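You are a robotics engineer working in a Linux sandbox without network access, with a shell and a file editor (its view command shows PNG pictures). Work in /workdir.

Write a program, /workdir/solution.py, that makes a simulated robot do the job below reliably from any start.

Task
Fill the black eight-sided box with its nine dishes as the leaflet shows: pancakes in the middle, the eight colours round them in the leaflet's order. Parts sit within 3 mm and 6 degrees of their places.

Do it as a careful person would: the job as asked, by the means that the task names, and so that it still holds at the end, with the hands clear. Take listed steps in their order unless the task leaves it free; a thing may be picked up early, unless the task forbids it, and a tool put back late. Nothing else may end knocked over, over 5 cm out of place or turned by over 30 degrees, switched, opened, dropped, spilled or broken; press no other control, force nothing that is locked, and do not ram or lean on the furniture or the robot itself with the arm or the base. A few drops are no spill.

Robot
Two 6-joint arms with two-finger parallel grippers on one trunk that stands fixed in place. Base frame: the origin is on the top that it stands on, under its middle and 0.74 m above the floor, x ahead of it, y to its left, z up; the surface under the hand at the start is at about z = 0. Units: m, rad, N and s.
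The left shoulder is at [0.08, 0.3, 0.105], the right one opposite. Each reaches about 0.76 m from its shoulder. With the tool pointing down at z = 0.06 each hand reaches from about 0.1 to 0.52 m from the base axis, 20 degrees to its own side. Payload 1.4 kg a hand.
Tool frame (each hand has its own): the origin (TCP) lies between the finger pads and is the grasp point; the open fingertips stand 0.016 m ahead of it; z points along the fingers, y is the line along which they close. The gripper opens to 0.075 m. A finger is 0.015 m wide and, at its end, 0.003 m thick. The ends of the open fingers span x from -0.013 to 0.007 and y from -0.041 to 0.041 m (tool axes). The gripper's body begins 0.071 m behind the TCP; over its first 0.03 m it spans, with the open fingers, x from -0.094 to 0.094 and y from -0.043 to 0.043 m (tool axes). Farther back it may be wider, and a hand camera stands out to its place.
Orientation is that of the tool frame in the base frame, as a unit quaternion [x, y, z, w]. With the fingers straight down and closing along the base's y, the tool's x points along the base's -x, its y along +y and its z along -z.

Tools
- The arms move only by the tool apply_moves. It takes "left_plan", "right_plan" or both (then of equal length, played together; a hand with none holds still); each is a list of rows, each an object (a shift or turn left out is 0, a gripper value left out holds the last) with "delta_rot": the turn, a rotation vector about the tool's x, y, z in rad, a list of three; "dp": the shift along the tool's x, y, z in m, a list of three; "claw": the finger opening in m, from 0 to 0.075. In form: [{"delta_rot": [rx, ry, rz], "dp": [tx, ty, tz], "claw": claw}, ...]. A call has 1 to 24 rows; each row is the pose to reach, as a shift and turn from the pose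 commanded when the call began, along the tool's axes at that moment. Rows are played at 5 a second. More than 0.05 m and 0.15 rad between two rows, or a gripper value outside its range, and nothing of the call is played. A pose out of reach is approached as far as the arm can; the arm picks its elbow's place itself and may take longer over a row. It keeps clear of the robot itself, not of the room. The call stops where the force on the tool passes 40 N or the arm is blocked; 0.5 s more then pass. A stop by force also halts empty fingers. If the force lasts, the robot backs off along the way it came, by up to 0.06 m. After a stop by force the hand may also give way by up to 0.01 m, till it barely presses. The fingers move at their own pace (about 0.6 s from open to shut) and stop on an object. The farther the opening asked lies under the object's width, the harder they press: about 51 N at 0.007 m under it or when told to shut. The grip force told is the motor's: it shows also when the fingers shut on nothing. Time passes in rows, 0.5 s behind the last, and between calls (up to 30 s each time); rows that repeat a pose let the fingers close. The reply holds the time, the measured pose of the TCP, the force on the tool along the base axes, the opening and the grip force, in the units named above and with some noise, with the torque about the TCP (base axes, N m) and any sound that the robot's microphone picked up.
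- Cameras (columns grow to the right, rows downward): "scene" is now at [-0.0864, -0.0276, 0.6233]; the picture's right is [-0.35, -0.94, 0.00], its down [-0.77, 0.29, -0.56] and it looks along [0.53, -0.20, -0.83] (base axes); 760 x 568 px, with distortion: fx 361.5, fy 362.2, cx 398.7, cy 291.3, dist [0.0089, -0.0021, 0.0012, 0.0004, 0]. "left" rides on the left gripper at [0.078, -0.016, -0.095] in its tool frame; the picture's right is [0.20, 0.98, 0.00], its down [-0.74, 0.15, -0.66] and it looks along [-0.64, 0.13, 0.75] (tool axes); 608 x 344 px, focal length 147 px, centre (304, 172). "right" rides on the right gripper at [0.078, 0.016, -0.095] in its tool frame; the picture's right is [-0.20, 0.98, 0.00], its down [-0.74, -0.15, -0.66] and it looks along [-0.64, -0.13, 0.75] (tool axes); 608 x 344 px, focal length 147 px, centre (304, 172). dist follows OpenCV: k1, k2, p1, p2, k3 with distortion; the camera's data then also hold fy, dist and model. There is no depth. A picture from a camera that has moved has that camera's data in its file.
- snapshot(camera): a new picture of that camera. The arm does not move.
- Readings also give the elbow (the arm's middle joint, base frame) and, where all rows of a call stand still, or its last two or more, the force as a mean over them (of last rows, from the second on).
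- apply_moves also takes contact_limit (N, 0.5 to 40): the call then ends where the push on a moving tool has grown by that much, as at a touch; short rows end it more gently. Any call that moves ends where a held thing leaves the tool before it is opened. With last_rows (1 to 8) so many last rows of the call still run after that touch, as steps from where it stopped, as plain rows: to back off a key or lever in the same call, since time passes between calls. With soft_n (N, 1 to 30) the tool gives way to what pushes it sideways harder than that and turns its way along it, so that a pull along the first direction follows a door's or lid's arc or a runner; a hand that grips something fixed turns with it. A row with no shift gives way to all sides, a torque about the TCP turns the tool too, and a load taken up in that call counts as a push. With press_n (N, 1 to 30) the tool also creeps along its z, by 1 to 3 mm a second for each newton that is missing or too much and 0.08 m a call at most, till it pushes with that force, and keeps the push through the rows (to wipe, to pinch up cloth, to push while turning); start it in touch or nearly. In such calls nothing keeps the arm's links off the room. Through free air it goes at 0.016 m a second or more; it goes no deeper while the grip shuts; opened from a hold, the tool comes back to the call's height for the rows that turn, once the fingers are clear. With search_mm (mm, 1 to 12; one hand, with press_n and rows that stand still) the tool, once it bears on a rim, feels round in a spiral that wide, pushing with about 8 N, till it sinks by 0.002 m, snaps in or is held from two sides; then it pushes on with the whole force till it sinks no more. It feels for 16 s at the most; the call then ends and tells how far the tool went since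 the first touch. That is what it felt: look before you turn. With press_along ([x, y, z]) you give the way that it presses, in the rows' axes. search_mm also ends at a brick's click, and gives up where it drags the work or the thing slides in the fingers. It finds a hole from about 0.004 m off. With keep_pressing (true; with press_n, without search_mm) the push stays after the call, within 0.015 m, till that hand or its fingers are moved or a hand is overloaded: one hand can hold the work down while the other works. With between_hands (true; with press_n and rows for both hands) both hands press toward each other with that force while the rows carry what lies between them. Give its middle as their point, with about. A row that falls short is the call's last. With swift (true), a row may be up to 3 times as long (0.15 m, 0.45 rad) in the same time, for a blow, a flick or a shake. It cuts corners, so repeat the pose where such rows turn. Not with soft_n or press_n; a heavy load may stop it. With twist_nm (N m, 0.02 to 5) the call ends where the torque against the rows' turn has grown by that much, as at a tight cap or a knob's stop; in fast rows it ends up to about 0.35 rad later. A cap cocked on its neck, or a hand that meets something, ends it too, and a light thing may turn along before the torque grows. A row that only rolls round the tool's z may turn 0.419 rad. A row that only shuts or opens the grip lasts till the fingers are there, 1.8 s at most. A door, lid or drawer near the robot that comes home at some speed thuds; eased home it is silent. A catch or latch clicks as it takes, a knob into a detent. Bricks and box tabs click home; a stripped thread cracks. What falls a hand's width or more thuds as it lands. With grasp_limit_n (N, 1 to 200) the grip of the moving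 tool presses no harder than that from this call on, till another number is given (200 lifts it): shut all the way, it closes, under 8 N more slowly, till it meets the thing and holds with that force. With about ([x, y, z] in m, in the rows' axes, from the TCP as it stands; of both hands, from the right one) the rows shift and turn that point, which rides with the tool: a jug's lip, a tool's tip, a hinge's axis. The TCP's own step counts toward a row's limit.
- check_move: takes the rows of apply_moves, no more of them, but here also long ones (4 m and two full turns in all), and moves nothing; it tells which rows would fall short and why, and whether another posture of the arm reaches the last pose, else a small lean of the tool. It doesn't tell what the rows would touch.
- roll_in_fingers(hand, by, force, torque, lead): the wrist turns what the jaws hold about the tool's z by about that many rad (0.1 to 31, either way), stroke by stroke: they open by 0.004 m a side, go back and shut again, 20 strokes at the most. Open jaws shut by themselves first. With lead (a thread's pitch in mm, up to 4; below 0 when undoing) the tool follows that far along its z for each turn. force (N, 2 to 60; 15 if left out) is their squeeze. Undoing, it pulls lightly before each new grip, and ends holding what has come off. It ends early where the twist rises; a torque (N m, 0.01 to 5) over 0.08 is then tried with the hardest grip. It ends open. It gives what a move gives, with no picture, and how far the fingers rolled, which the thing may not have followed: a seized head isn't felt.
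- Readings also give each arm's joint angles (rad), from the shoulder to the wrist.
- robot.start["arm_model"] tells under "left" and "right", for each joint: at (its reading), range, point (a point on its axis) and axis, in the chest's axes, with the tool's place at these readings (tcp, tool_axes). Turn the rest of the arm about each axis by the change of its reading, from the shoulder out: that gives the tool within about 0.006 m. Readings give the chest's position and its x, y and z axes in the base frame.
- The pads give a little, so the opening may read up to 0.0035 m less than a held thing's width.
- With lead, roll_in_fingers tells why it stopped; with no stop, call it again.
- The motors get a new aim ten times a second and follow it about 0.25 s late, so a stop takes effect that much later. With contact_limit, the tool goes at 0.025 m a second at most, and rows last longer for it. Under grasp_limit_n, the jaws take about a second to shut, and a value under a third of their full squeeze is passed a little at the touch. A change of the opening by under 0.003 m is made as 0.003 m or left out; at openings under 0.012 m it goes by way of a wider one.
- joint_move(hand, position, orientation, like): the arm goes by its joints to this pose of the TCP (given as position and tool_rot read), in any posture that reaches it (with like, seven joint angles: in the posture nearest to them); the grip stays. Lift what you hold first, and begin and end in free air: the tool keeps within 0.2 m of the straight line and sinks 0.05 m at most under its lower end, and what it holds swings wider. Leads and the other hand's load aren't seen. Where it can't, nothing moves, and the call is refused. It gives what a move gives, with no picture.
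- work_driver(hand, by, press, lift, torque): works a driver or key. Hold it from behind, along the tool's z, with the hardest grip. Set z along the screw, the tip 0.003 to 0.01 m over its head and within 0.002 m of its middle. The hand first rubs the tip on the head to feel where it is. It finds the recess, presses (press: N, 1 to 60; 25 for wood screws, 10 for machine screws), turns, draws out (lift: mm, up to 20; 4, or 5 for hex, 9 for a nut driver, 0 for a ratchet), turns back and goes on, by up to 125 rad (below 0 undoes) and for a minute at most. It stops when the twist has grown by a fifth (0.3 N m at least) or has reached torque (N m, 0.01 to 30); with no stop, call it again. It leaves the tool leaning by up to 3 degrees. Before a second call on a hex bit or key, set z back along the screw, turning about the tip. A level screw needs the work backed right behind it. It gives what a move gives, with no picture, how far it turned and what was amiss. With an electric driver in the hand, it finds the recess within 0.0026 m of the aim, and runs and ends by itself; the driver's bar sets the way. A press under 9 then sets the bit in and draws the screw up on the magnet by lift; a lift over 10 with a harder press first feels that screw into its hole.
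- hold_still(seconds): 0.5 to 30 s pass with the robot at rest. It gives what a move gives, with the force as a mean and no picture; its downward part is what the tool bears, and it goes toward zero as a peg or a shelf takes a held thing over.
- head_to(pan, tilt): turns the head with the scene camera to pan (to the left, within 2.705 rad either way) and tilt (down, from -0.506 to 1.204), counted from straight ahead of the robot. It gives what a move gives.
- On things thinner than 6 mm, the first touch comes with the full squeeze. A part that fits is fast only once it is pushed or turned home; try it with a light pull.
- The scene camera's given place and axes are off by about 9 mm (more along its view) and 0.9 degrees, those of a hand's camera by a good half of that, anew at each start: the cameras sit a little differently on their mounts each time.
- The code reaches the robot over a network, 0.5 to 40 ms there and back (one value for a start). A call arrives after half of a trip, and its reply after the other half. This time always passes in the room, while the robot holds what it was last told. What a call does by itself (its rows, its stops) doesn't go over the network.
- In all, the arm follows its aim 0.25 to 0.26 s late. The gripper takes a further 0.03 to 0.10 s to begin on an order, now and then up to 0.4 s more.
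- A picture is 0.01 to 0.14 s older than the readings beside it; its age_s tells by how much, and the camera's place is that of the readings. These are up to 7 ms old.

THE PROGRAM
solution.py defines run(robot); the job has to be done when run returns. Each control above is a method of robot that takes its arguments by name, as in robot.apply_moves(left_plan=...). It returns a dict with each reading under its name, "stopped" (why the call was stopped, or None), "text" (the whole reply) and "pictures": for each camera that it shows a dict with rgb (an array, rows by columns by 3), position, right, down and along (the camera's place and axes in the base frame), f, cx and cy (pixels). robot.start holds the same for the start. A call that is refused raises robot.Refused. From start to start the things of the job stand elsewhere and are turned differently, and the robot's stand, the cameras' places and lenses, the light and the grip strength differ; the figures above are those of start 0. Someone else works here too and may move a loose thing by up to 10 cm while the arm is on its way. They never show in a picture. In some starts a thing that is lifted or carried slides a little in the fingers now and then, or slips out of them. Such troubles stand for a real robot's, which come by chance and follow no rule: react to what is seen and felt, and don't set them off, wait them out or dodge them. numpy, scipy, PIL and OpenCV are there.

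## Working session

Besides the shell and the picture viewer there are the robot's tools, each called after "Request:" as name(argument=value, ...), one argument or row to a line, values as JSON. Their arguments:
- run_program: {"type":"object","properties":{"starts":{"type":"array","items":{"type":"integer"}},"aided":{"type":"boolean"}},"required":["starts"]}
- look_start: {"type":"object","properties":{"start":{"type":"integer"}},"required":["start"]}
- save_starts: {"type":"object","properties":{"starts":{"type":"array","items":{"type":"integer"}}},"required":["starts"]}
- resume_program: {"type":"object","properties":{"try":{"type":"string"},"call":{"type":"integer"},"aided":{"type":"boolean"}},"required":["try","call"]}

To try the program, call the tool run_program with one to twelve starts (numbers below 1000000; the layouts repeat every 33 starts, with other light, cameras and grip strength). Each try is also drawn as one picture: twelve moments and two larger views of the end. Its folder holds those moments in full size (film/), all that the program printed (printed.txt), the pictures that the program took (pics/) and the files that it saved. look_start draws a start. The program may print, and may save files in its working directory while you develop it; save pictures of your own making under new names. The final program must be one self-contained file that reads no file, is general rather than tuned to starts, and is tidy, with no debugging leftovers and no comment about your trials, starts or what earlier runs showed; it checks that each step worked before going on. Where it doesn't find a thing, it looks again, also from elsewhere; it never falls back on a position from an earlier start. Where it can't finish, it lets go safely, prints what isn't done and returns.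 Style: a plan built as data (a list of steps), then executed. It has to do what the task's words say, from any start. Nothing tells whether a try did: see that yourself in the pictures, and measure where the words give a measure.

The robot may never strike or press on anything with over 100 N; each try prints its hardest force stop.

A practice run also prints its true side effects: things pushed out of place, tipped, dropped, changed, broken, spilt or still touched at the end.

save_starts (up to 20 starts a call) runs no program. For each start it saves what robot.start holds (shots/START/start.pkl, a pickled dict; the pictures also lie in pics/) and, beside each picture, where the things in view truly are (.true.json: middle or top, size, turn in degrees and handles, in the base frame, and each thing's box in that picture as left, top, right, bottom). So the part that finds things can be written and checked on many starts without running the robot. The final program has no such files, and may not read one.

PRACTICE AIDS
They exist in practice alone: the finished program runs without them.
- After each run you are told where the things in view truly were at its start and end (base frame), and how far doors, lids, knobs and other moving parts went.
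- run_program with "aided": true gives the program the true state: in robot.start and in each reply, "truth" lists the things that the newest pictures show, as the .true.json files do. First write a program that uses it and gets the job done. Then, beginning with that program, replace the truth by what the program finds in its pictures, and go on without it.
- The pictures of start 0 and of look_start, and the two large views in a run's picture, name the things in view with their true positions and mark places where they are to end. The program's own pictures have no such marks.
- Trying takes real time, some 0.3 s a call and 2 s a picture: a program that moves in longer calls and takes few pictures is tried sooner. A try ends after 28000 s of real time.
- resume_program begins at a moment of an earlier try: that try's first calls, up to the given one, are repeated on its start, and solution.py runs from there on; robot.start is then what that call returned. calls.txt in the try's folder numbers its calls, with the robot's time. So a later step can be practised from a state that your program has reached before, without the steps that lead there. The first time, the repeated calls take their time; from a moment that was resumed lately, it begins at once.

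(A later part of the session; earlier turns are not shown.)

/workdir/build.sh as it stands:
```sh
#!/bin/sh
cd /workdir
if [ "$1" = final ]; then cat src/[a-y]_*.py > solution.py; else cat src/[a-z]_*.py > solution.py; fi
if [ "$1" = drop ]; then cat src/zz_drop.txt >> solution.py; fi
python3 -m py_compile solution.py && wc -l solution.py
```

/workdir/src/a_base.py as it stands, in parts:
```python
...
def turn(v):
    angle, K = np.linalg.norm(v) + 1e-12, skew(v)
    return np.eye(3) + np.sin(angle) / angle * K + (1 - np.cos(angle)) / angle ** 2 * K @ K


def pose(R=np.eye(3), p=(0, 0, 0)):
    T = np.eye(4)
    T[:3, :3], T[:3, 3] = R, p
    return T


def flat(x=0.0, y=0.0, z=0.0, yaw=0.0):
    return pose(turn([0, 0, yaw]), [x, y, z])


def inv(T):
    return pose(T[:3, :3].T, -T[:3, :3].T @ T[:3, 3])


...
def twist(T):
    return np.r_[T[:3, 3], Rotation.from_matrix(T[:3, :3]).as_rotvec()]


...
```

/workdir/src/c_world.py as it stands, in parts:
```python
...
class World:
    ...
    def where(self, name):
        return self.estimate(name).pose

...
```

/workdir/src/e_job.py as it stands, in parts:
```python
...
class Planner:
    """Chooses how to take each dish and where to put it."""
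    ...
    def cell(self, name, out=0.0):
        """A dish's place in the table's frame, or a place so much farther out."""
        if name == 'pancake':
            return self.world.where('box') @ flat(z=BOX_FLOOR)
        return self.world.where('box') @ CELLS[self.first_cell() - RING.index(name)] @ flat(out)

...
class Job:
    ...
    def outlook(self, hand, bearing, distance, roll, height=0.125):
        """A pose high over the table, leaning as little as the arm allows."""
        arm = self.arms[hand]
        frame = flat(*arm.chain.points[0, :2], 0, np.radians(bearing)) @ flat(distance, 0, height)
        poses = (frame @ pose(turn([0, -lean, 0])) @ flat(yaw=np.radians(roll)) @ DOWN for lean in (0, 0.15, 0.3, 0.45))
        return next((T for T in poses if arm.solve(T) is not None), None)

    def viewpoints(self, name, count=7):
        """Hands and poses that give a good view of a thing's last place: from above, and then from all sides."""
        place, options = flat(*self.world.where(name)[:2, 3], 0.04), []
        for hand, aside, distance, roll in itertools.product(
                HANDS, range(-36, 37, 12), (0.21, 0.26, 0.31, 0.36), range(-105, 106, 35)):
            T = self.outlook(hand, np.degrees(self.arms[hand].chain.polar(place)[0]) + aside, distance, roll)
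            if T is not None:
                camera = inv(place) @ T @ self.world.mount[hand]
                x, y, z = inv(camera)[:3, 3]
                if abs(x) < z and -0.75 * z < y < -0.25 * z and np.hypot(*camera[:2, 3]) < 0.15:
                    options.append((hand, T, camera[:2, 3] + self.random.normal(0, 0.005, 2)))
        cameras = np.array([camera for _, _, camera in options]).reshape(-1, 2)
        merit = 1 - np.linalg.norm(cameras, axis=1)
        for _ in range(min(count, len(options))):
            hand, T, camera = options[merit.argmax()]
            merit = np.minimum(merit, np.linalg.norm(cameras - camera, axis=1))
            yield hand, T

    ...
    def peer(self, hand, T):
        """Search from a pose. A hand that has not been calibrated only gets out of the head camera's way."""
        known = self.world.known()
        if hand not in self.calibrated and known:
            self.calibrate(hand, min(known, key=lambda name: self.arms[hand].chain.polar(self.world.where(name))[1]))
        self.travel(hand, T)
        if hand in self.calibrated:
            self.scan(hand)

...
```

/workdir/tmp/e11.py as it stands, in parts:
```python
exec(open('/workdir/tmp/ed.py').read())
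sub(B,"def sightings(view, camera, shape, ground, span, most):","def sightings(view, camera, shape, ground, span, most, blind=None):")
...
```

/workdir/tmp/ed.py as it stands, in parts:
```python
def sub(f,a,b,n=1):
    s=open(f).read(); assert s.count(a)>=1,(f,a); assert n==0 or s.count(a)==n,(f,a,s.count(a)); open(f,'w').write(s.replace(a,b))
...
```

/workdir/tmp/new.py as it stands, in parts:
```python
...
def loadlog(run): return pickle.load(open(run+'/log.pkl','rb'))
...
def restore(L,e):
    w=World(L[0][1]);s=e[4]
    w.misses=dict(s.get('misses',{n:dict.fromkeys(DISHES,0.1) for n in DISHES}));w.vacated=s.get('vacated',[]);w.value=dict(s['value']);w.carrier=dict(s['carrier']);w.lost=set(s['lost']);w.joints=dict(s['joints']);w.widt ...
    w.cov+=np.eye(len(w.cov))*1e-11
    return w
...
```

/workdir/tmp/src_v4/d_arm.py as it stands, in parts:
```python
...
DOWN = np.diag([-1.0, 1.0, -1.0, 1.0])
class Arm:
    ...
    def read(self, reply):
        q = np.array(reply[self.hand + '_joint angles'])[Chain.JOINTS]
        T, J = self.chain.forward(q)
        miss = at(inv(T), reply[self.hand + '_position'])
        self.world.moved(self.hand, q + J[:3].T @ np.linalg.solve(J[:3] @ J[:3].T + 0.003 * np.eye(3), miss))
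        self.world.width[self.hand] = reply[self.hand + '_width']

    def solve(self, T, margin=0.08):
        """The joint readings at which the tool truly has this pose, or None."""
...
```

View /workdir/tmp/a.png

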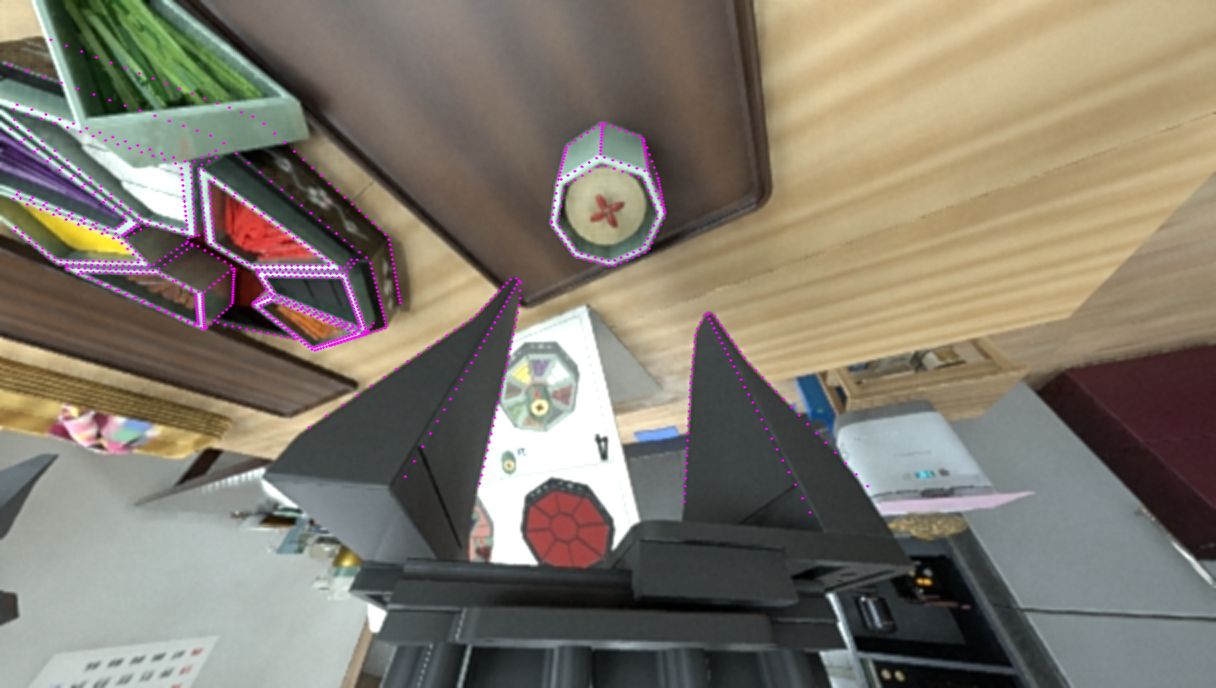

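```bash
cd /workdir && cat tmp/ed.py && cat > tmp/e20.py <<'EOF'
exec(open('/workdir/tmp/ed.py').read())
sub(E,"""        poses = (frame @ pose(turn([0, -lean, 0])) @ flat(yaw=np.radians(roll)) @ DOWN for lean in (0, 0.15, 0.3, 0.45))
        return next((T for T in poses if arm.solve(T) is not None), None)
""","""        poses = [frame @ pose(turn([0, -lean, 0])) @ flat(yaw=np.radians(roll)) @ DOWN for lean in (0, 0.15, 0.3, 0.45)]
        return next((T for T in poses if arm.solve(T) is not None), poses[0])
""")
sub(E,"""            if T is not None:
                camera = inv(place) @ T @ self.world.mount[hand]
                x, y, z = inv(camera)[:3, 3]
                if abs(x) < z and -0.75 * z < y < -0.25 * z and np.hypot(*camera[:2, 3]) < 0.15:
                    options.append((hand, T, camera[:2, 3] + self.random.normal(0, 0.005, 2)))
""","""            camera = inv(place) @ T @ self.world.mount[hand]
            x, y, z = inv(camera)[:3, 3]
            framed = abs(x) < z and -0.75 * z < y < -0.25 * z and np.hypot(*camera[:2, 3]) < 0.15
            if framed and self.arms[hand].solve(T) is not None:
                options.append((hand, T, camera[:2, 3] + self.random.normal(0, 0.005, 2)))
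""")
sub(E,'''"""Search from a pose. A hand that has not been calibrated only gets out of the head camera's way."""''','''"""Bring a hand to a pose, and search its camera's picture if that can be calibrated."""''')
EOF
python3 tmp/e20.py && ./build.sh drop && cat tmp/verdict.py
```

```text
def sub(f,a,b,n=1):
    s=open(f).read(); assert s.count(a)>=1,(f,a); assert n==0 or s.count(a)==n,(f,a,s.count(a)); open(f,'w').write(s.replace(a,b))
def between(f,a,b,new):
    s=open(f).read(); i=s.index(a); j=s.index(b,i) if b else len(s); open(f,'w').write(s[:i]+new+s[j:])
A,B,C,D,E,Z=['/workdir/src/'+n+'.py' for n in 'a_base b_vision c_world d_arm e_job z_debug'.split()]
1794 solution.py
# summary of runs from their notes
import sys,glob,re
for r in sorted(glob.glob('runs/%s_*'%sys.argv[1]),key=lambda r:int(r.split('start')[1])):
    try: N=open(r+'/notes.txt').read().split('\n')
    except Exception: print(r,'no notes');continue
    print(r,'picks',sum('PICK' in l for l in N),'nofit',sum('no fit' in l for l in N),N[-2][:60] if len(N)>1 else '')
    for l in N:
        if re.search('TROUBLE|UPSET|STOPPED|LOSE|Error',l): print('    ',l[:150])
```

Request:
run_program(
  starts=[1,2,3,4,5,7],
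  aided=true,
)

```text
start 1: the program ran to its end; ended at 429 s after 194 calls; force stops 0; side effects: none; picture: runs/011_start1/film.png
truly, at the start (base frame, m): eight-sided lacquer box middle [0.295, -0.17, 0.015], turned -90.0 degrees; carrot dish middle [0.41, -0.383, 0.022], turned -108.0 degrees; cucumber dish middle [0.231, 0.009, 0.022], turned 80.0 degrees; beef dish middle [0.204, -0.478, 0.022], turned -47.0 degrees; egg yolk dish middle [0.315, 0.106, 0.022], turned 5.0 degrees; red cabbage dish middle [0.292, -0.36, 0.022], turned -17.0 degrees; radish dish middle [0.315, 0.01, 0.022], turned -95.0 degrees; red pepper dish middle [0.367, -0.479, 0.022], turned -10.0 degrees; black mushroom dish middle [0.23, 0.106, 0.022], turned 175.0 degrees; pancake dish middle [0.412, 0.002, 0.029], turned -150.0 degrees; tray of four dishes middle [0.316, -0.426, 0.007], turned -95.0 degrees; platter leaflet middle [0.582, -0.169, 0.133], turned -91.0 degrees; tray of five dishes middle [0.315, 0.058, 0.007], turned -90.0 degrees
truly, at the end (base frame, m): eight-sided lacquer box middle [0.295, -0.17, 0.015], turned -90.0 degrees; carrot dish middle [0.353, -0.17, 0.026], turned -90.0 degrees; cucumber dish middle [0.231, 0.009, 0.022], turned 80.0 degrees; beef dish middle [0.274, -0.287, 0.031], turned 168.0 degrees; egg yolk dish middle [0.315, 0.106, 0.022], turned 5.0 degrees; red cabbage dish middle [0.237, -0.171, 0.026], turned 90.0 degrees; radish dish middle [0.315, 0.01, 0.022], turned -95.0 degrees; red pepper dish middle [0.294, -0.111, 0.026], turned 0.0 degrees; black mushroom dish middle [0.23, 0.106, 0.022], turned 175.0 degrees; pancake dish middle [0.412, 0.002, 0.029], turned -150.0 degrees; tray of four dishes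 middle [0.316, -0.426, 0.007], turned -95.0 degrees; tray of five dishes middle [0.315, 0.058, 0.007], turned -90.0 degrees; patchwork cloth middle [0.325, -0.739, 0.025], its own corners [[0.334, -0.753, 0.005], [0.318, -0.851, 0.008], [0.316, -0.719, 0.062], [0.28, -0.653, 0.006]], 15% lying open; flat bamboo basket middle [0.305, -0.745, 0.018], turned -90.0 degrees; platter leaflet middle [0.582, -0.169, 0.133], turned -91.0 degrees
Gave up: no way to the box for: beef. Not seen in place: cucumber, beef, egg yolk, radish, black mushroom, pancake.
{'calls': 194, 'pics': 75, 't': 428.6} real 531 cpu 163 troubles 13

start 2: the program ran to its end; ended at 3980 s after 1035 calls; force stops 0; side effects: none; picture: runs/011_start2/film.png
truly, at the start (base frame, m): eight-sided lacquer box middle [0.295, -0.17, 0.015], turned -90.0 degrees; carrot dish middle [0.39, -0.363, 0.022], turned 10.0 degrees; cucumber dish middle [0.213, 0.033, 0.022], turned -106.0 degrees; beef dish middle [0.231, -0.478, 0.022], turned 39.0 degrees; egg yolk dish middle [0.317, 0.11, 0.022], turned 1.0 degrees; red cabbage dish middle [0.258, -0.357, 0.022], turned 126.0 degrees; radish dish middle [0.309, 0.015, 0.022], turned -99.0 degrees; red pepper dish middle [0.402, -0.484, 0.022], turned 75.0 degrees; black mushroom dish middle [0.232, 0.117, 0.022], turned 171.0 degrees; pancake dish middle [0.422, 0.087, 0.029], turned 87.0 degrees; platter leaflet middle [0.587, -0.234, 0.133], turned -93.0 degrees; tray of four dishes middle [0.317, -0.43, 0.007], turned -89.0 degrees; tray of five dishes middle [0.313, 0.062, 0.007], turned -94.0 degrees
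truly, at the end (base frame, m): eight-sided lacquer box middle [0.295, -0.17, 0.015], turned -90.0 degrees; carrot dish middle [0.353, -0.17, 0.026], turned -89.0 degrees; cucumber dish middle [0.336, -0.211, 0.026], turned -135.0 degrees; beef dish middle [0.295, -0.228, 0.026], turned 179.0 degrees; egg yolk dish middle [0.253, -0.211, 0.026], turned 135.0 degrees; red cabbage dish middle [0.236, -0.17, 0.026], turned 89.0 degrees; radish dish middle [0.254, -0.129, 0.026], turned 46.0 degrees; red pepper dish middle [0.296, -0.111, 0.026], turned 0.0 degrees; black mushroom dish middle [0.336, -0.128, 0.026], turned -45.0 degrees; pancake dish middle [0.281, -0.11, 0.066], turned 111.0 degrees; tray of four dishes middle [0.317, -0.43, 0.007], turned -89.0 degrees; tray of five dishes middle [0.313, 0.062, 0.007], turned -94.0 degrees; platter leaflet middle [0.587, -0.234, 0.133], turned -93.0 degrees; patchwork cloth middle [0.325, -0.739, 0.025], its own corners [[0.334, -0.753, 0.005], [0.318, -0.851, 0.008], [0.316, -0.719, 0.062], [0.28, -0.653, 0.006]], 15% lying open; flat bamboo basket middle [0.305, -0.745, 0.018], turned -90.0 degrees
Gave up: cannot find: red pepper. Not seen in place: red pepper, pancake.
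{'calls': 1035, 'pics': 451, 't': 3980.2} real 4756 cpu 2253 troubles 16

start 3: the program ran to its end; ended at 699 s after 402 calls; force stops 0; side effects: none; picture: runs/011_start3/film.png
truly, at the start (base frame, m): eight-sided lacquer box middle [0.245, -0.22, 0.015], turned -90.0 degrees; carrot dish middle [0.325, -0.412, 0.022], turned -80.0 degrees; cucumber dish middle [0.179, -0.038, 0.022], turned 84.0 degrees; beef dish middle [0.228, -0.527, 0.022], turned 170.0 degrees; egg yolk dish middle [0.256, 0.064, 0.022], turned 9.0 degrees; red cabbage dish middle [0.221, -0.4, 0.022], turned -148.0 degrees; radish dish middle [0.263, -0.032, 0.022], turned -91.0 degrees; red pepper dish middle [0.325, -0.508, 0.022], turned -5.0 degrees; black mushroom dish middle [0.172, 0.058, 0.022], turned 179.0 degrees; pancake dish middle [0.348, 0.023, 0.029], turned -74.0 degrees; tray of four dishes middle [0.27, -0.46, 0.007], turned -90.0 degrees; patchwork cloth middle [0.275, -0.789, 0.025], its own corners [[0.284, -0.803, 0.005], [0.268, -0.901, 0.008], [0.266, -0.769, 0.062], [0.23, -0.703, 0.006]], 15% lying open; flat bamboo basket middle [0.255, -0.795, 0.018], turned -90.0 degrees; tray of five dishes middle [0.26, 0.016, 0.007], turned -86.0 degrees
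truly, at the end (base frame, m): eight-sided lacquer box middle [0.245, -0.22, 0.015], turned -90.0 degrees; carrot dish middle [0.304, -0.22, 0.026], turned -90.0 degrees; cucumber dish middle [0.286, -0.261, 0.026], turned -136.0 degrees; beef dish middle [0.245, -0.278, 0.026], turned 180.0 degrees; egg yolk dish middle [0.204, -0.261, 0.026], turned 135.0 degrees; red cabbage dish middle [0.187, -0.22, 0.026], turned 90.0 degrees; radish dish middle [0.204, -0.179, 0.026], turned 45.0 degrees; red pepper dish middle [0.245, -0.162, 0.026], turned 0.0 degrees; black mushroom dish middle [0.287, -0.178, 0.026], turned -46.0 degrees; pancake dish middle [0.245, -0.22, 0.033], turned -180.0 degrees; tray of four dishes middle [0.27, -0.46, 0.007], turned -90.0 degrees; platter leaflet middle [0.538, -0.142, 0.133], turned -87.0 degrees; tray of five dishes middle [0.26, 0.016, 0.007], turned -86.0 degrees; patchwork cloth middle [0.275, -0.789, 0.025], its own corners [[0.284, -0.803, 0.005], [0.268, -0.901, 0.008], [0.266, -0.769, 0.062], [0.23, -0.703, 0.006]], 15% lying open; flat bamboo basket middle [0.255, -0.795, 0.018], turned -90.0 degrees
{'calls': 402, 'pics': 138, 't': 699.3} real 724 cpu 111 troubles 1

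start 4: the program ran to its end; ended at 365 s after 143 calls; force stops 0; side effects: none; picture: runs/011_start4/film.png
truly, at the start (base frame, m): eight-sided lacquer box middle [0.246, -0.211, 0.015], turned -86.0 degrees; carrot dish middle [0.296, -0.406, 0.022], turned -119.0 degrees; cucumber dish middle [0.158, -0.038, 0.022], turned 84.0 degrees; beef dish middle [0.218, -0.497, 0.022], turned 69.0 degrees; egg yolk dish middle [0.363, 0.053, 0.022], turned 13.0 degrees; radish dish middle [0.252, -0.024, 0.022], turned -97.0 degrees; red pepper dish middle [0.338, -0.516, 0.022], turned -157.0 degrees; black mushroom dish middle [0.187, 0.067, 0.022], turned 6.0 degrees; pancake dish middle [0.333, -0.031, 0.029], turned 149.0 degrees; platter leaflet middle [0.535, -0.226, 0.133], turned -93.0 degrees; tray of four dishes middle [0.264, -0.458, 0.007], turned -95.0 degrees; tray of five dishes middle [0.254, 0.024, 0.007], turned -92.0 degrees
truly, at the end (base frame, m): eight-sided lacquer box middle [0.246, -0.211, 0.015], turned -86.0 degrees; carrot dish middle [0.295, -0.406, 0.022], turned -119.0 degrees; cucumber dish middle [0.158, -0.038, 0.022], turned 84.0 degrees; beef dish middle [0.218, -0.497, 0.022], turned 69.0 degrees; egg yolk dish middle [0.363, 0.053, 0.022], turned 13.0 degrees; red cabbage dish middle [0.199, -0.323, 0.031], turned -36.0 degrees; radish dish middle [0.252, -0.024, 0.022], turned -97.0 degrees; red pepper dish middle [0.241, -0.153, 0.026], turned 4.0 degrees; black mushroom dish middle [0.187, 0.067, 0.022], turned 6.0 degrees; pancake dish middle [0.333, -0.031, 0.029], turned 149.0 degrees; tray of four dishes middle [0.264, -0.458, 0.007], turned -95.0 degrees; platter leaflet middle [0.535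, -0.226, 0.133], turned -93.0 degrees; tray of five dishes middle [0.254, 0.024, 0.007], turned -92.0 degrees; patchwork cloth middle [0.275, -0.789, 0.025], its own corners [[0.284, -0.803, 0.005], [0.268, -0.901, 0.008], [0.266, -0.769, 0.062], [0.23, -0.703, 0.006]], 15% lying open; flat bamboo basket middle [0.255, -0.795, 0.018], turned -90.0 degrees
Gave up: no way to the box for: red cabbage, beef, carrot. Not seen in place: carrot, cucumber, beef, egg yolk, red cabbage, radish, black mushroom, pancake.
{'calls': 143, 'pics': 67, 't': 365.5} real 460 cpu 169 troubles 13

start 5: the program ran to its end; ended at 3356 s after 575 calls; force stops 0; side effects: none; picture: runs/011_start5/film.png
truly, at the start (base frame, m): eight-sided lacquer box middle [0.246, -0.192, 0.015], turned -98.0 degrees; carrot dish middle [0.325, -0.412, 0.022], turned -80.0 degrees; cucumber dish middle [0.176, -0.004, 0.022], turned 80.0 degrees; beef dish middle [0.198, -0.511, 0.022], turned -98.0 degrees; egg yolk dish middle [0.261, 0.092, 0.022], turned 5.0 degrees; red cabbage dish middle [0.187, -0.408, 0.022], turned -163.0 degrees; radish dish middle [0.26, -0.004, 0.022], turned -95.0 degrees; red pepper dish middle [0.325, -0.508, 0.022], turned -5.0 degrees; black mushroom dish middle [0.163, 0.079, 0.022], turned -3.0 degrees; pancake dish middle [0.339, 0.062, 0.029], turned 89.0 degrees; platter leaflet middle [0.525, -0.218, 0.133], turned -89.0 degrees; tray of four dishes middle [0.27, -0.46, 0.007], turned -90.0 degrees; tray of five dishes middle [0.261, 0.044, 0.007], turned -90.0 degrees
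truly, at the end (base frame, m): eight-sided lacquer box middle [0.246, -0.192, 0.015], turned -98.0 degrees; carrot dish middle [0.325, -0.412, 0.022], turned -80.0 degrees; cucumber dish middle [0.176, -0.004, 0.022], turned 80.0 degrees; beef dish middle [0.198, -0.511, 0.022], turned -98.0 degrees; egg yolk dish middle [0.261, 0.092, 0.022], turned 5.0 degrees; red cabbage dish middle [0.187, -0.408, 0.022], turned -163.0 degrees; radish dish middle [0.26, -0.004, 0.022], turned -95.0 degrees; red pepper dish middle [0.325, -0.295, 0.021], turned 41.0 degrees; black mushroom dish middle [0.163, 0.079, 0.022], turned -3.0 degrees; pancake dish middle [0.339, 0.062, 0.029], turned 89.0 degrees; tray of four dishes middle [0.27, -0.46, 0.007], turned -90.0 degrees; platter leaflet middle [0.525, -0.218, 0.133], turned -89.0 degrees; tray of five dishes middle [0.261, 0.044, 0.007], turned -90.0 degrees; patchwork cloth middle [0.275, -0.789, 0.025], its own corners [[0.284, -0.803, 0.005], [0.268, -0.901, 0.008], [0.266, -0.769, 0.062], [0.23, -0.703, 0.006]], 15% lying open; flat bamboo basket middle [0.255, -0.795, 0.018], turned -90.0 degrees
Gave up: cannot find: red pepper. Not seen in place: carrot, cucumber, beef, egg yolk, red cabbage, radish, red pepper, black mushroom, pancake.
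{'calls': 575, 'pics': 315, 't': 3355.5} real 4345 cpu 2342 troubles 13

start 7: the program ran to its end; ended at 3208 s after 838 calls; force stops 0; side effects: none; picture: runs/011_start7/film.png
truly, at the start (base frame, m): eight-sided lacquer box middle [0.356, -0.206, 0.015], turned 8.0 degrees; carrot dish middle [0.424, -0.41, 0.022], turned 99.0 degrees; cucumber dish middle [0.231, 0.006, 0.022], turned 80.0 degrees; beef dish middle [0.238, -0.535, 0.022], turned -55.0 degrees; egg yolk dish middle [0.316, 0.102, 0.022], turned 5.0 degrees; red cabbage dish middle [0.314, -0.404, 0.022], turned 121.0 degrees; radish dish middle [0.315, 0.006, 0.022], turned -95.0 degrees; red pepper dish middle [0.375, -0.508, 0.022], turned -5.0 degrees; black mushroom dish middle [0.231, 0.103, 0.022], turned 175.0 degrees; pancake dish middle [0.421, 0.123, 0.029], turned -111.0 degrees; platter leaflet middle [0.598, -0.286, 0.133], turned -90.0 degrees; tray of four dishes middle [0.32, -0.46, 0.007], turned -90.0 degrees; tray of five dishes middle [0.316, 0.054, 0.007], turned -90.0 degrees
truly, at the end (base frame, m): eight-sided lacquer box middle [0.356, -0.206, 0.015], turned 8.0 degrees; carrot dish middle [0.414, -0.198, 0.026], turned -83.0 degrees; cucumber dish middle [0.289, -0.091, 0.021], turned 4.0 degrees; beef dish middle [0.364, -0.263, 0.026], turned -173.0 degrees; egg yolk dish middle [0.32, -0.252, 0.026], turned 143.0 degrees; red cabbage dish middle [0.298, -0.213, 0.026], turned 97.0 degrees; radish dish middle [0.309, -0.169, 0.026], turned 52.0 degrees; red pepper dish middle [0.349, -0.147, 0.026], turned 7.0 degrees; black mushroom dish middle [0.392, -0.159, 0.026], turned -38.0 degrees; pancake dish middle [0.421,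 0.123, 0.029], turned -111.0 degrees; tray of four dishes middle [0.32, -0.46, 0.007], turned -90.0 degrees; platter leaflet middle [0.598, -0.286, 0.133], turned -90.0 degrees; tray of five dishes middle [0.316, 0.054, 0.007], turned -90.0 degrees; patchwork cloth middle [0.325, -0.789, 0.025], its own corners [[0.334, -0.803, 0.005], [0.318, -0.901, 0.008], [0.316, -0.769, 0.062], [0.28, -0.703, 0.006]], 15% lying open; flat bamboo basket middle [0.305, -0.795, 0.018], turned -90.0 degrees
Gave up: cannot find: cucumber. Not seen in place: cucumber, pancake.
{'calls': 838, 'pics': 351, 't': 3207.6} real 3794 cpu 1735 troubles 11
```

```bash
cd /workdir; for s in 1 2 3 4 5 7; do echo == $s; grep -E "DROPPED|FALLEN|TROUBLE" runs/011_start$s/notes.txt | cut -c1-190 | head -14; done
```

```text
== 1
[152 250s] DROPPED beef share 0.89 [ 293.19 -238.33   99.95]
[152 250s] TROUBLE dropped on purpose
[158 263s] FALLEN right beef not found true {'centre': [0.274, -0.287, 0.031], 'tilt': 56}
[161 286s] FALLEN right beef not found true {'centre': [0.274, -0.287, 0.031], 'tilt': 56}
[164 312s] FALLEN right beef not found true {'centre': [0.274, -0.287, 0.031], 'tilt': 56}
[167 333s] FALLEN right beef not found true {'centre': [0.274, -0.287, 0.031], 'tilt': 56}
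[169 355s] FALLEN right beef (array([ 275.74, -287.65,   31.21]), 55) true {'centre': [0.274, -0.287, 0.031], 'tilt': 56}
[171 375s] TROUBLE no way to the box for: beef
[173 380s] TROUBLE no way to the box for: beef
[175 384s] TROUBLE no way to the box for: beef
[177 388s] TROUBLE no way to the box for: beef
[179 393s] TROUBLE no way to the box for: beef
[181 397s] TROUBLE no way to the box for: beef
[183 401s] TROUBLE no way to the box for: beef
== 2
[83 155s] TROUBLE no way to the box for: red pepper, beef, carrot
[159 265s] TROUBLE the carrot does not go down
[309 521s] DROPPED radish share 0.35 [251.28 -27.27  96.22]
[309 521s] TROUBLE dropped on purpose
[451 754s] DROPPED pancake share 0.70 [ 285.   -133.18  111.94]
[451 754s] TROUBLE dropped on purpose
[458 771s] FALLEN right red pepper not found true {'centre': [0.296, -0.111, 0.026], 'tilt': 0}
[460 793s] FALLEN right red pepper not found true {'centre': [0.296, -0.111, 0.026], 'tilt': 0}
[462 814s] FALLEN right red pepper not found true {'centre': [0.296, -0.111, 0.026], 'tilt': 0}
[466 844s] FALLEN left red pepper not found true {'centre': [0.296, -0.111, 0.026], 'tilt': 0}
[471 877s] FALLEN right red pepper not found true {'centre': [0.296, -0.111, 0.026], 'tilt': 0}
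[474 903s] FALLEN right red pepper not found true {'centre': [0.296, -0.111, 0.026], 'tilt': 0}
[477 926s] FALLEN right red pepper not found true {'centre': [0.296, -0.111, 0.026], 'tilt': 0}
[479 946s] FALLEN right pancake (array([ 281.01, -111.61,   66.65]), 1) true {'centre': [0.281, -0.11, 0.066], 'tilt': 0}
== 3
[38 99s] DROPPED red pepper share 0.45 [ 274.76 -326.55   98.85]
[38 99s] TROUBLE dropped on purpose
== 4
[55 120s] DROPPED red cabbage share 0.49 [ 201.62 -281.16   97.71]
[55 120s] TROUBLE dropped on purpose
[61 130s] FALLEN right red cabbage (array([ 194.91, -317.95,   34.74]), 50) true {'centre': [0.199, -0.323, 0.031], 'tilt': 49}
[67 156s] TROUBLE no way to the box for: red cabbage, beef, carrot
[76 179s] TROUBLE no way to the box for: red cabbage, beef, carrot
[85 203s] TROUBLE no way to the box for: red cabbage, beef, carrot
[94 225s] TROUBLE no way to the box for: red cabbage, beef, carrot
[100 242s] TROUBLE no way to the box for: red cabbage, beef, carrot
[106 259s] TROUBLE no way to the box for: red cabbage, beef, carrot
[112 276s] TROUBLE no way to the box for: red cabbage, beef, carrot
[118 293s] TROUBLE no way to the box for: red cabbage, beef, carrot
[124 309s] TROUBLE no way to the box for: red cabbage, beef, carrot
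[130 326s] TROUBLE no way to the box for: red cabbage, beef, carrot
[136 344s] TROUBLE no way to the box for: red cabbage, beef, carrot
== 5
[25 58s] DROPPED red pepper share 0.63 [ 280.69 -239.94   97.16]
[25 58s] TROUBLE dropped on purpose
[31 70s] FALLEN right red pepper not found true {'centre': [0.325, -0.295, 0.021], 'tilt': 90}
[34 95s] FALLEN right red pepper not found true {'centre': [0.325, -0.295, 0.021], 'tilt': 90}
[36 116s] FALLEN right red pepper not found true {'centre': [0.325, -0.295, 0.021], 'tilt': 90}
[38 138s] FALLEN right red pepper not found true {'centre': [0.325, -0.295, 0.021], 'tilt': 90}
[40 157s] FALLEN right red pepper not found true {'centre': [0.325, -0.295, 0.021], 'tilt': 90}
[42 177s] FALLEN right red pepper not found true {'centre': [0.325, -0.295, 0.021], 'tilt': 90}
[44 199s] FALLEN right red pepper not found true {'centre': [0.325, -0.295, 0.021], 'tilt': 90}
[79 321s] TROUBLE cannot find: red pepper
[83 333s] FALLEN right red pepper not found true {'centre': [0.325, -0.295, 0.021], 'tilt': 90}
[85 355s] FALLEN right red pepper not found true {'centre': [0.325, -0.295, 0.021], 'tilt': 90}
[87 376s] FALLEN right red pepper not found true {'centre': [0.325, -0.295, 0.021], 'tilt': 90}
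[90 404s] FALLEN right red pepper not found true {'centre': [0.325, -0.295, 0.021], 'tilt': 90}
== 7
[352 563s] DROPPED cucumber share 0.45 [ 321.54 -129.67  101.43]
[352 563s] TROUBLE dropped on purpose
[358 574s] FALLEN right cucumber not found true {'centre': [0.289, -0.091, 0.021], 'tilt': 90}
[361 596s] FALLEN right cucumber not found true {'centre': [0.289, -0.091, 0.021], 'tilt': 90}
[364 619s] FALLEN right cucumber not found true {'centre': [0.289, -0.091, 0.021], 'tilt': 90}
[366 639s] FALLEN right cucumber not found true {'centre': [0.289, -0.091, 0.021], 'tilt': 90}
[368 660s] FALLEN right cucumber not found true {'centre': [0.289, -0.091, 0.021], 'tilt': 90}
[370 681s] FALLEN right cucumber not found true {'centre': [0.289, -0.091, 0.021], 'tilt': 90}
[373 709s] FALLEN right cucumber not found true {'centre': [0.289, -0.091, 0.021], 'tilt': 90}
[407 820s] TROUBLE cannot find: cucumber
[411 838s] FALLEN right cucumber not found true {'centre': [0.289, -0.091, 0.021], 'tilt': 90}
[413 858s] FALLEN right cucumber not found true {'centre': [0.289, -0.091, 0.021], 'tilt': 90}
[418 886s] FALLEN right cucumber not found true {'centre': [0.289, -0.091, 0.021], 'tilt': 90}
[421 907s] FALLEN right cucumber not found true {'centre': [0.289, -0.091, 0.021], 'tilt': 90}
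```

```bash
cd /workdir && awk -F'[][ ]' '$2<200' runs/011_start2/notes.txt | cut -c1-200 | grep -v "no fit" | head -90
```

```text
[1 0s] search scene still lost ['beef', 'carrot', 'red cabbage', 'red pepper']
[11 26s] CAL right offsets [  1.37 -10.14  -9.4  -61.12 -10.1   44.01] base [-15.86   0.67  -2.2   -2.75  -2.32  -7.8 ] mount [ 2.31 -4.52 -8.87  5.02  4.11  0.83]
[12 26s] search right still lost ['beef', 'red cabbage', 'red pepper']
[13 26s] search scene still lost ['beef', 'red cabbage', 'red pepper']
[15 36s] search right still lost ['red cabbage', 'red pepper']
[16 36s] search scene still lost ['red pepper']
[19 47s] search right still lost []
[19 47s] PICK red pepper right lean 0 at [ 397.65 -484.07    4.85]
[21 53s] search right still lost []
[23 56s]   steer 2.8/3.4 [-1.31  2.43  0.47  0.05  0.1  -0.1 ] calls 2
[29 62s]   steer 0.9/1.4 [-0.44  0.75  0.31  0.09 -0.04 -0.13] calls 6
[30 64s]   grip 0.04 0.0543
[32 67s] LOWER red pepper True [ 293.44 -110.89] in hand [-4.42  0.12 -0.24] lean 0.3
[35 76s] search right still lost []
[39 81s]   steer 0.6/1.2 [ 0.32 -0.31  0.06  0.26 -0.23  0.23] calls 4
[41 83s]   steer 0.9/1.0 [-0.07 -0.65  0.59  0.05 -0.29 -0.12] calls 2
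[43 86s]   steer 1.1/1.2 [ 0.39  1.01  0.09  0.16 -0.02 -0.05] calls 2
[44 88s]   grip 0.065 0.0651
[46 91s] RELEASED red pepper box [0.57 0.13 0.12] True
[46 91s] PICK red cabbage right lean 0 at [ 252.94 -356.78    4.92]
[48 96s] search right still lost []
[50 98s]   steer 1.5/3.4 [-1.49 -0.17 -0.25 -0.08  0.03  0.15] calls 2
[53 101s]   steer 1.1/1.4 [ 0.14  1.05  0.37  0.01 -0.08 -0.13] calls 3
[54 103s]   grip 0.04 0.0543
[56 106s] LOWER red cabbage True [ 233.91 -168.69] in hand [0.98 0.1  0.77] lean 0.7
[59 113s] search right still lost []
[62 117s]   UPSET red pepper box q 0.89 chi 41 [-1.09 -0.75 -0.98 -2.06  1.69  0.08]
[62 117s]   steer 1.2/1.2 [-1.15 -0.06  0.08  0.01 -0.24  0.1 ] calls 3
[69 124s]   steer 0.6/1.0 [-0.31  0.16 -0.27 -0.16 -0.37 -0.06] calls 7
[73 130s]   steer 1.1/1.2 [-0.88 -0.4   0.45 -0.16  0.01 -0.17] calls 4
[74 132s]   grip 0.065 0.0651
[76 134s] RELEASED red cabbage box [0.99 0.06 0.69] True
[78 142s]   LOSE ('red pepper',)
[79 142s] search right still lost []
[80 149s]   LOSE ('beef',)
[81 149s] search right still lost []
[82 155s]   LOSE ('carrot',)
[83 155s] search right still lost []
[83 155s] TROUBLE no way to the box for: red pepper, beef, carrot
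[83 155s] PICK beef right lean 0 at [ 225.3  -477.29    5.02]
[86 166s] search right still lost []
[88 169s]   steer 1.4/3.4 [-0.02 -1.36 -0.26 -0.07 -0.26  0.15] calls 2
[90 171s]   steer 0.8/1.4 [-0.54  0.55  0.05 -0.06 -0.03  0.06] calls 2
[91 173s]   grip 0.04 0.0543
[93 176s] LOWER beef True [ 291.86 -227.14] in hand [ 1.11  0.54 -0.01] lean 1.1
[96 183s] search right still lost []
[99 187s]   steer 1.1/1.2 [ 0.18  0.87  0.57  0.06 -0.05  0.04] calls 3
[111 200s]   steer 0.5/1.0 [ 0.08 -0.1   0.21 -0.28 -0.13 -0.27] calls 12
[113 202s]   steer 0.5/1.2 [ 0.15 -0.23  0.29 -0.24  0.03 -0.1 ] calls 2
[114 204s]   grip 0.065 0.0651
[116 207s] RELEASED beef box [0.17 0.   0.29] True
[116 207s] PICK carrot right lean 0 at [ 386.14 -362.85    4.57]
[118 212s] search right still lost []
[120 215s]   steer 1.3/3.4 [-0.23  0.33 -1.28  0.02 -0.04 -0.1 ] calls 2
[122 217s]   steer 0.7/1.4 [-0.3  -0.4  -0.42 -0.05  0.01 -0.15] calls 2
[123 219s]   grip 0.04 0.0543
[125 222s] LOWER carrot True [ 350.51 -169.23] in hand [-4.01 -0.09 -0.51] lean 0.4
[128 230s] search right still lost []
[138 241s]   steer 0.8/1.2 [ 0.68 -0.34 -0.23 -0.21 -0.04  0.13] calls 10
[144 248s]   steer 0.7/1.0 [ 0.23 -0.62 -0.15 -0.02  0.11  0.05] calls 6
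[159 265s]   steer 3.1/1.2 [ 2.54  0.01 -1.76  0.06 -0.05  0.05] calls 15
[159 265s] TROUBLE the carrot does not go down
[160 267s]   grip 0.04 0.0543
[162 270s] LOWER carrot True [ 350.55 -168.85] in hand [-4.48  0.12 -1.03] lean 0.9
[164 272s] search right still lost []
[171 280s]   steer 0.6/1.2 [ 0.55  0.08 -0.16 -0.13 -0.05  0.  ] calls 7
[175 284s]   steer 0.9/1.0 [ 0.87 -0.02  0.13  0.02  0.01  0.35] calls 4
[183 295s]   steer 1.2/1.2 [ 0.29  0.8   0.81  0.21  0.15 -0.05] calls 8
[184 297s]   grip 0.065 0.0651
[186 300s] RELEASED carrot box [0.36 0.06 0.72] True
[186 300s] PICK cucumber right lean 8 at [212.42  36.14   5.11]
[189 308s] search right still lost []
[191 311s]   steer 2.7/3.4 [ 1.4  -1.11 -2.05 -0.15 -0.01 -0.08] calls 2
[195 315s]   steer 0.8/1.4 [ 0.25 -0.02  0.79 -0.03  0.11 -0.16] calls 4
[196 317s]   grip 0.04 0.0543
[198 320s] LOWER cucumber True [ 333.95 -208.96] in hand [-0.02 -0.03  1.09] lean 8.2
```

```bash
cd /workdir && cat tmp/show.py tmp/replay.py tmp/slips.py
```

```text
exec(open('/workdir/tmp/new.py').read())
ims=[]
for arg in sys.argv[1:]:
    run,c=arg.split(':');run=glob.glob('runs/'+run.replace('_','_start'))[0];c=int(c);L=loadlog(run)
    e=next(e for e in L if e[0]=='state' and e[1]==c)
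    w=restore(L,e);v=View(picture(run,c));B={k:b for k,b in w.bodies(e[2]).items() if b[0].gain.max()>0};seen=w.observe(v,e[2],e[3]);print(c,e[3],seen,'blur %.2f'%v.blur)
    B.update({k:b for k,b in w.bodies(e[2]).items() if b[0].gain.max()>0})
    sc=3 if len(sys.argv)<=3 else 2
    im=draw(v,list(B.values()),sc,gain=1.1) if e[2]!='scene' else draw(v,list(B.values()),2,gain=1.1)
    if e[2]!='scene': im=im[:sc*260,sc*90:sc*518]
    else: im=cv2.resize(im,(sc*428,sc*260))
    ims.append(im)
if len(ims)<=2: save('a',np.vstack(ims))
else:
    if len(ims)%2: ims.append(ims[0]*0)
    save('a',np.vstack([np.hstack(ims[k:k+2]) for k in range(0,len(ims),2)]))
# replays each logged picture from its logged state with the present code; lists upsets and losses that the truth does not bear out
exec(open('/workdir/tmp/new.py').read())
pm=World.measure;ev=[]
def measure(w,camera,name,found):
    noise=w.noise(name,found);guess,J=w.seen_from(camera,name);miss=twist(inv(guess)@found.pose)+found.rest
    chi=miss@np.linalg.solve(J@w.cov@J.T+noise,miss)
    if chi>30 and name in SHAPES and w.carrier[name] not in HANDS: ev.append('UPSET %s %s q%.2f chi%.0f %s'%(name,w.carrier[name],found.quality,chi,(miss*[1e3,1e3,1e3,57,57,57]).round()))
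    pm(w,camera,name,found)
World.measure=measure
for arg in sys.argv[1:]:
    run,a,b=(arg.split(':')+['0','9999'])[:3];run='runs/'+run.replace('_','_start');L=loadlog(run)
    for e in L:
        if e[0]=='state' and int(a)<=e[1]<=int(b) and e[2]!='scene':
            w=restore(L,e);v=View(picture(run,e[1]));ev.clear();lost=set(w.lost)
            seen=w.observe(v,e[2],e[3],10);l1=w.lost-lost;w.review(v,e[2],seen)
            if ev or w.lost-lost or set(e[3])-seen: print(run[5:],e[1],'lost',l1,'by colour',w.lost-lost-l1,'unseen',set(e[3])-seen,*ev)
import pickle,glob,numpy as np,os,sys
os.chdir('/workdir')
np.set_printoptions(precision=3,suppress=True,linewidth=200)
for r in sorted(glob.glob('runs/0*/log.pkl')):
    if r[5:8]<sys.argv[1]: continue
    try: L=pickle.load(open(r,'rb'))
    except Exception as e: continue
    C=[e for e in L if e[0]=='call' and 't' in e[4]]
    for i,e in enumerate(C):
        if e[4].get('stopped') and 'left the tool' in e[4]['stopped']:
            h='right' if 'right hand' in e[4]['stopped'] else 'left'
            j=max(k for k in range(i) if C[k][4].get(h+'_width',0)>0.06)+1
            print(r[5:-8],e[1],e[4]['stopped'][:22],'dt %.1f'%(e[4]['t']-C[j][4]['t']),'moved',np.subtract(e[4][h+'_position'],C[j][4][h+'_position']),'w',e[4][h+'_width'],{k:e[4][k] for k in e[4] if not k.startswith(('left','right','chest','head','stopped','t'))})
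```

```bash
cd /workdir && export OMP_NUM_THREADS=1 && cat > tmp/t54.py <<'EOF'
exec(open('/workdir/tmp/new.py').read())
run='runs/011_start2';L=loadlog(run);n='red pepper'
class R: start=L[0][1]
for e in L:
    if e[0]=='measure' and 44<e[1]<84 and e[3]==n: print('   m',e[1],'q %.2f chi %.0f'%e[4:6],e[6]*[1e3,1e3,1e3,57,57,57],e[7]*[1e3,1e3,1e3,57,57,57],'%.0f'%e[8])
    if e[0]=='state' and 44<e[1]<84:
        w=restore(L,e);p=Planner(w,None)
        if w.carrier[n]=='box': print(e[1],twist(inv(p.cell(n))@w.where(n))*[1e3,1e3,1e3,57,57,57],np.sqrt(np.diag(w.cov)[w.rows[n]])*[1e3,1e3,1e3,57,57,57])
e=[e for e in L if e[0]=='state' and e[1]==79][0]
EOF
python3 tmp/t54.py; python3 tmp/show.py 011_2:62 011_2:76
```

```text
46 [-0.39 -1.01  0.    0.    0.    0.08] [1.   1.   0.4  0.25 0.25 1.49]
   m 46 q 0.91 chi 2 [ 0.63  0.45  0.28 -0.63 -0.02 -0.12] [0.47 0.51 0.54 0.64 0.87 0.33] 314
48 [ 0.2  -0.54  0.13 -0.12 -0.   -0.04] [0.32 0.37 0.3  0.23 0.24 0.3 ]
50 [ 0.21 -0.53  0.13 -0.12 -0.   -0.03] [0.32 0.36 0.3  0.23 0.24 0.29]
53 [ 0.22 -0.56  0.14 -0.12 -0.   -0.05] [0.32 0.36 0.3  0.23 0.24 0.29]
56 [ 0.22 -0.57  0.14 -0.12 -0.   -0.05] [0.32 0.35 0.3  0.23 0.24 0.29]
59 [ 0.22 -0.57  0.13 -0.12 -0.   -0.06] [0.32 0.35 0.3  0.23 0.24 0.29]
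   m 59 q 0.93 chi 20 [-0.33 -0.97 -1.14 -2.17  0.33  0.19] [0.21 0.25 0.27 0.49 0.42 0.21] 544
62 [ 0.01 -1.03 -0.29 -0.49  0.07  0.03] [0.2  0.24 0.23 0.21 0.2  0.18]
   m 62 q 0.89 chi 41 [-1.09 -0.75 -0.98 -2.06  1.69  0.08] [0.21 0.23 0.25 0.46 0.42 0.21] 576
65 [-0.96 -1.69 -1.19 -2.54  1.73  0.11] [1.74 1.74 1.71 0.68 0.65 0.54]
   m 65 q 0.94 chi 3 [-1.   -0.87 -0.46 -1.15  0.5  -0.12] [0.21 0.44 0.3  0.82 0.42 0.21] 629
69 [-1.33 -1.97 -1.6  -3.02  2.07  0.13] [0.26 0.38 0.36 0.46 0.35 0.22]
   m 69 q 0.94 chi 2 [ 0.01 -0.57 -0.27 -1.39  0.36  0.11] [0.22 0.45 0.31 0.84 0.43 0.21] 629
73 [-1.34 -2.11 -1.65 -3.33  2.18  0.14] [0.19 0.29 0.26 0.4  0.27 0.17]
   m 73 q 0.95 chi 1 [-0.04 -0.34 -0.34 -0.7   0.11 -0.01] [0.21 0.37 0.27 0.71 0.42 0.21] 746
76 [-1.36 -2.21 -1.76 -3.5   2.21  0.14] [0.15 0.24 0.21 0.35 0.23 0.14]
   m 76 q 0.95 chi 4 [ 0.19 -0.27  0.61 -0.58 -0.33  0.  ] [0.22 0.6  0.36 1.12 0.43 0.22] 505
79 [-1.31 -2.21 -1.61 -3.54  2.13  0.14] [0.13 0.22 0.19 0.33 0.21 0.12]
   m 79 q 0.85 chi 0 [ 0.08 -0.24 -0.11 -0.94 -0.27 -0.05] [0.37 0.45 0.5  0.61 0.69 0.36] 292
81 [ 0.17 -0.85 -0.09 -0.86 -0.26  0.01] [0.4  0.48 0.51 0.59 0.65 0.37]
83 [ 0.17 -0.86 -0.09 -0.86 -0.26  0.01] [0.4  0.48 0.51 0.59 0.65 0.37]
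62 ('red cabbage', 'box') {'red pepper', 'carrot', 'box', 'red cabbage'} blur 0.94
76 ('red cabbage',) {'red pepper', 'box', 'red cabbage'} blur 0.93
```

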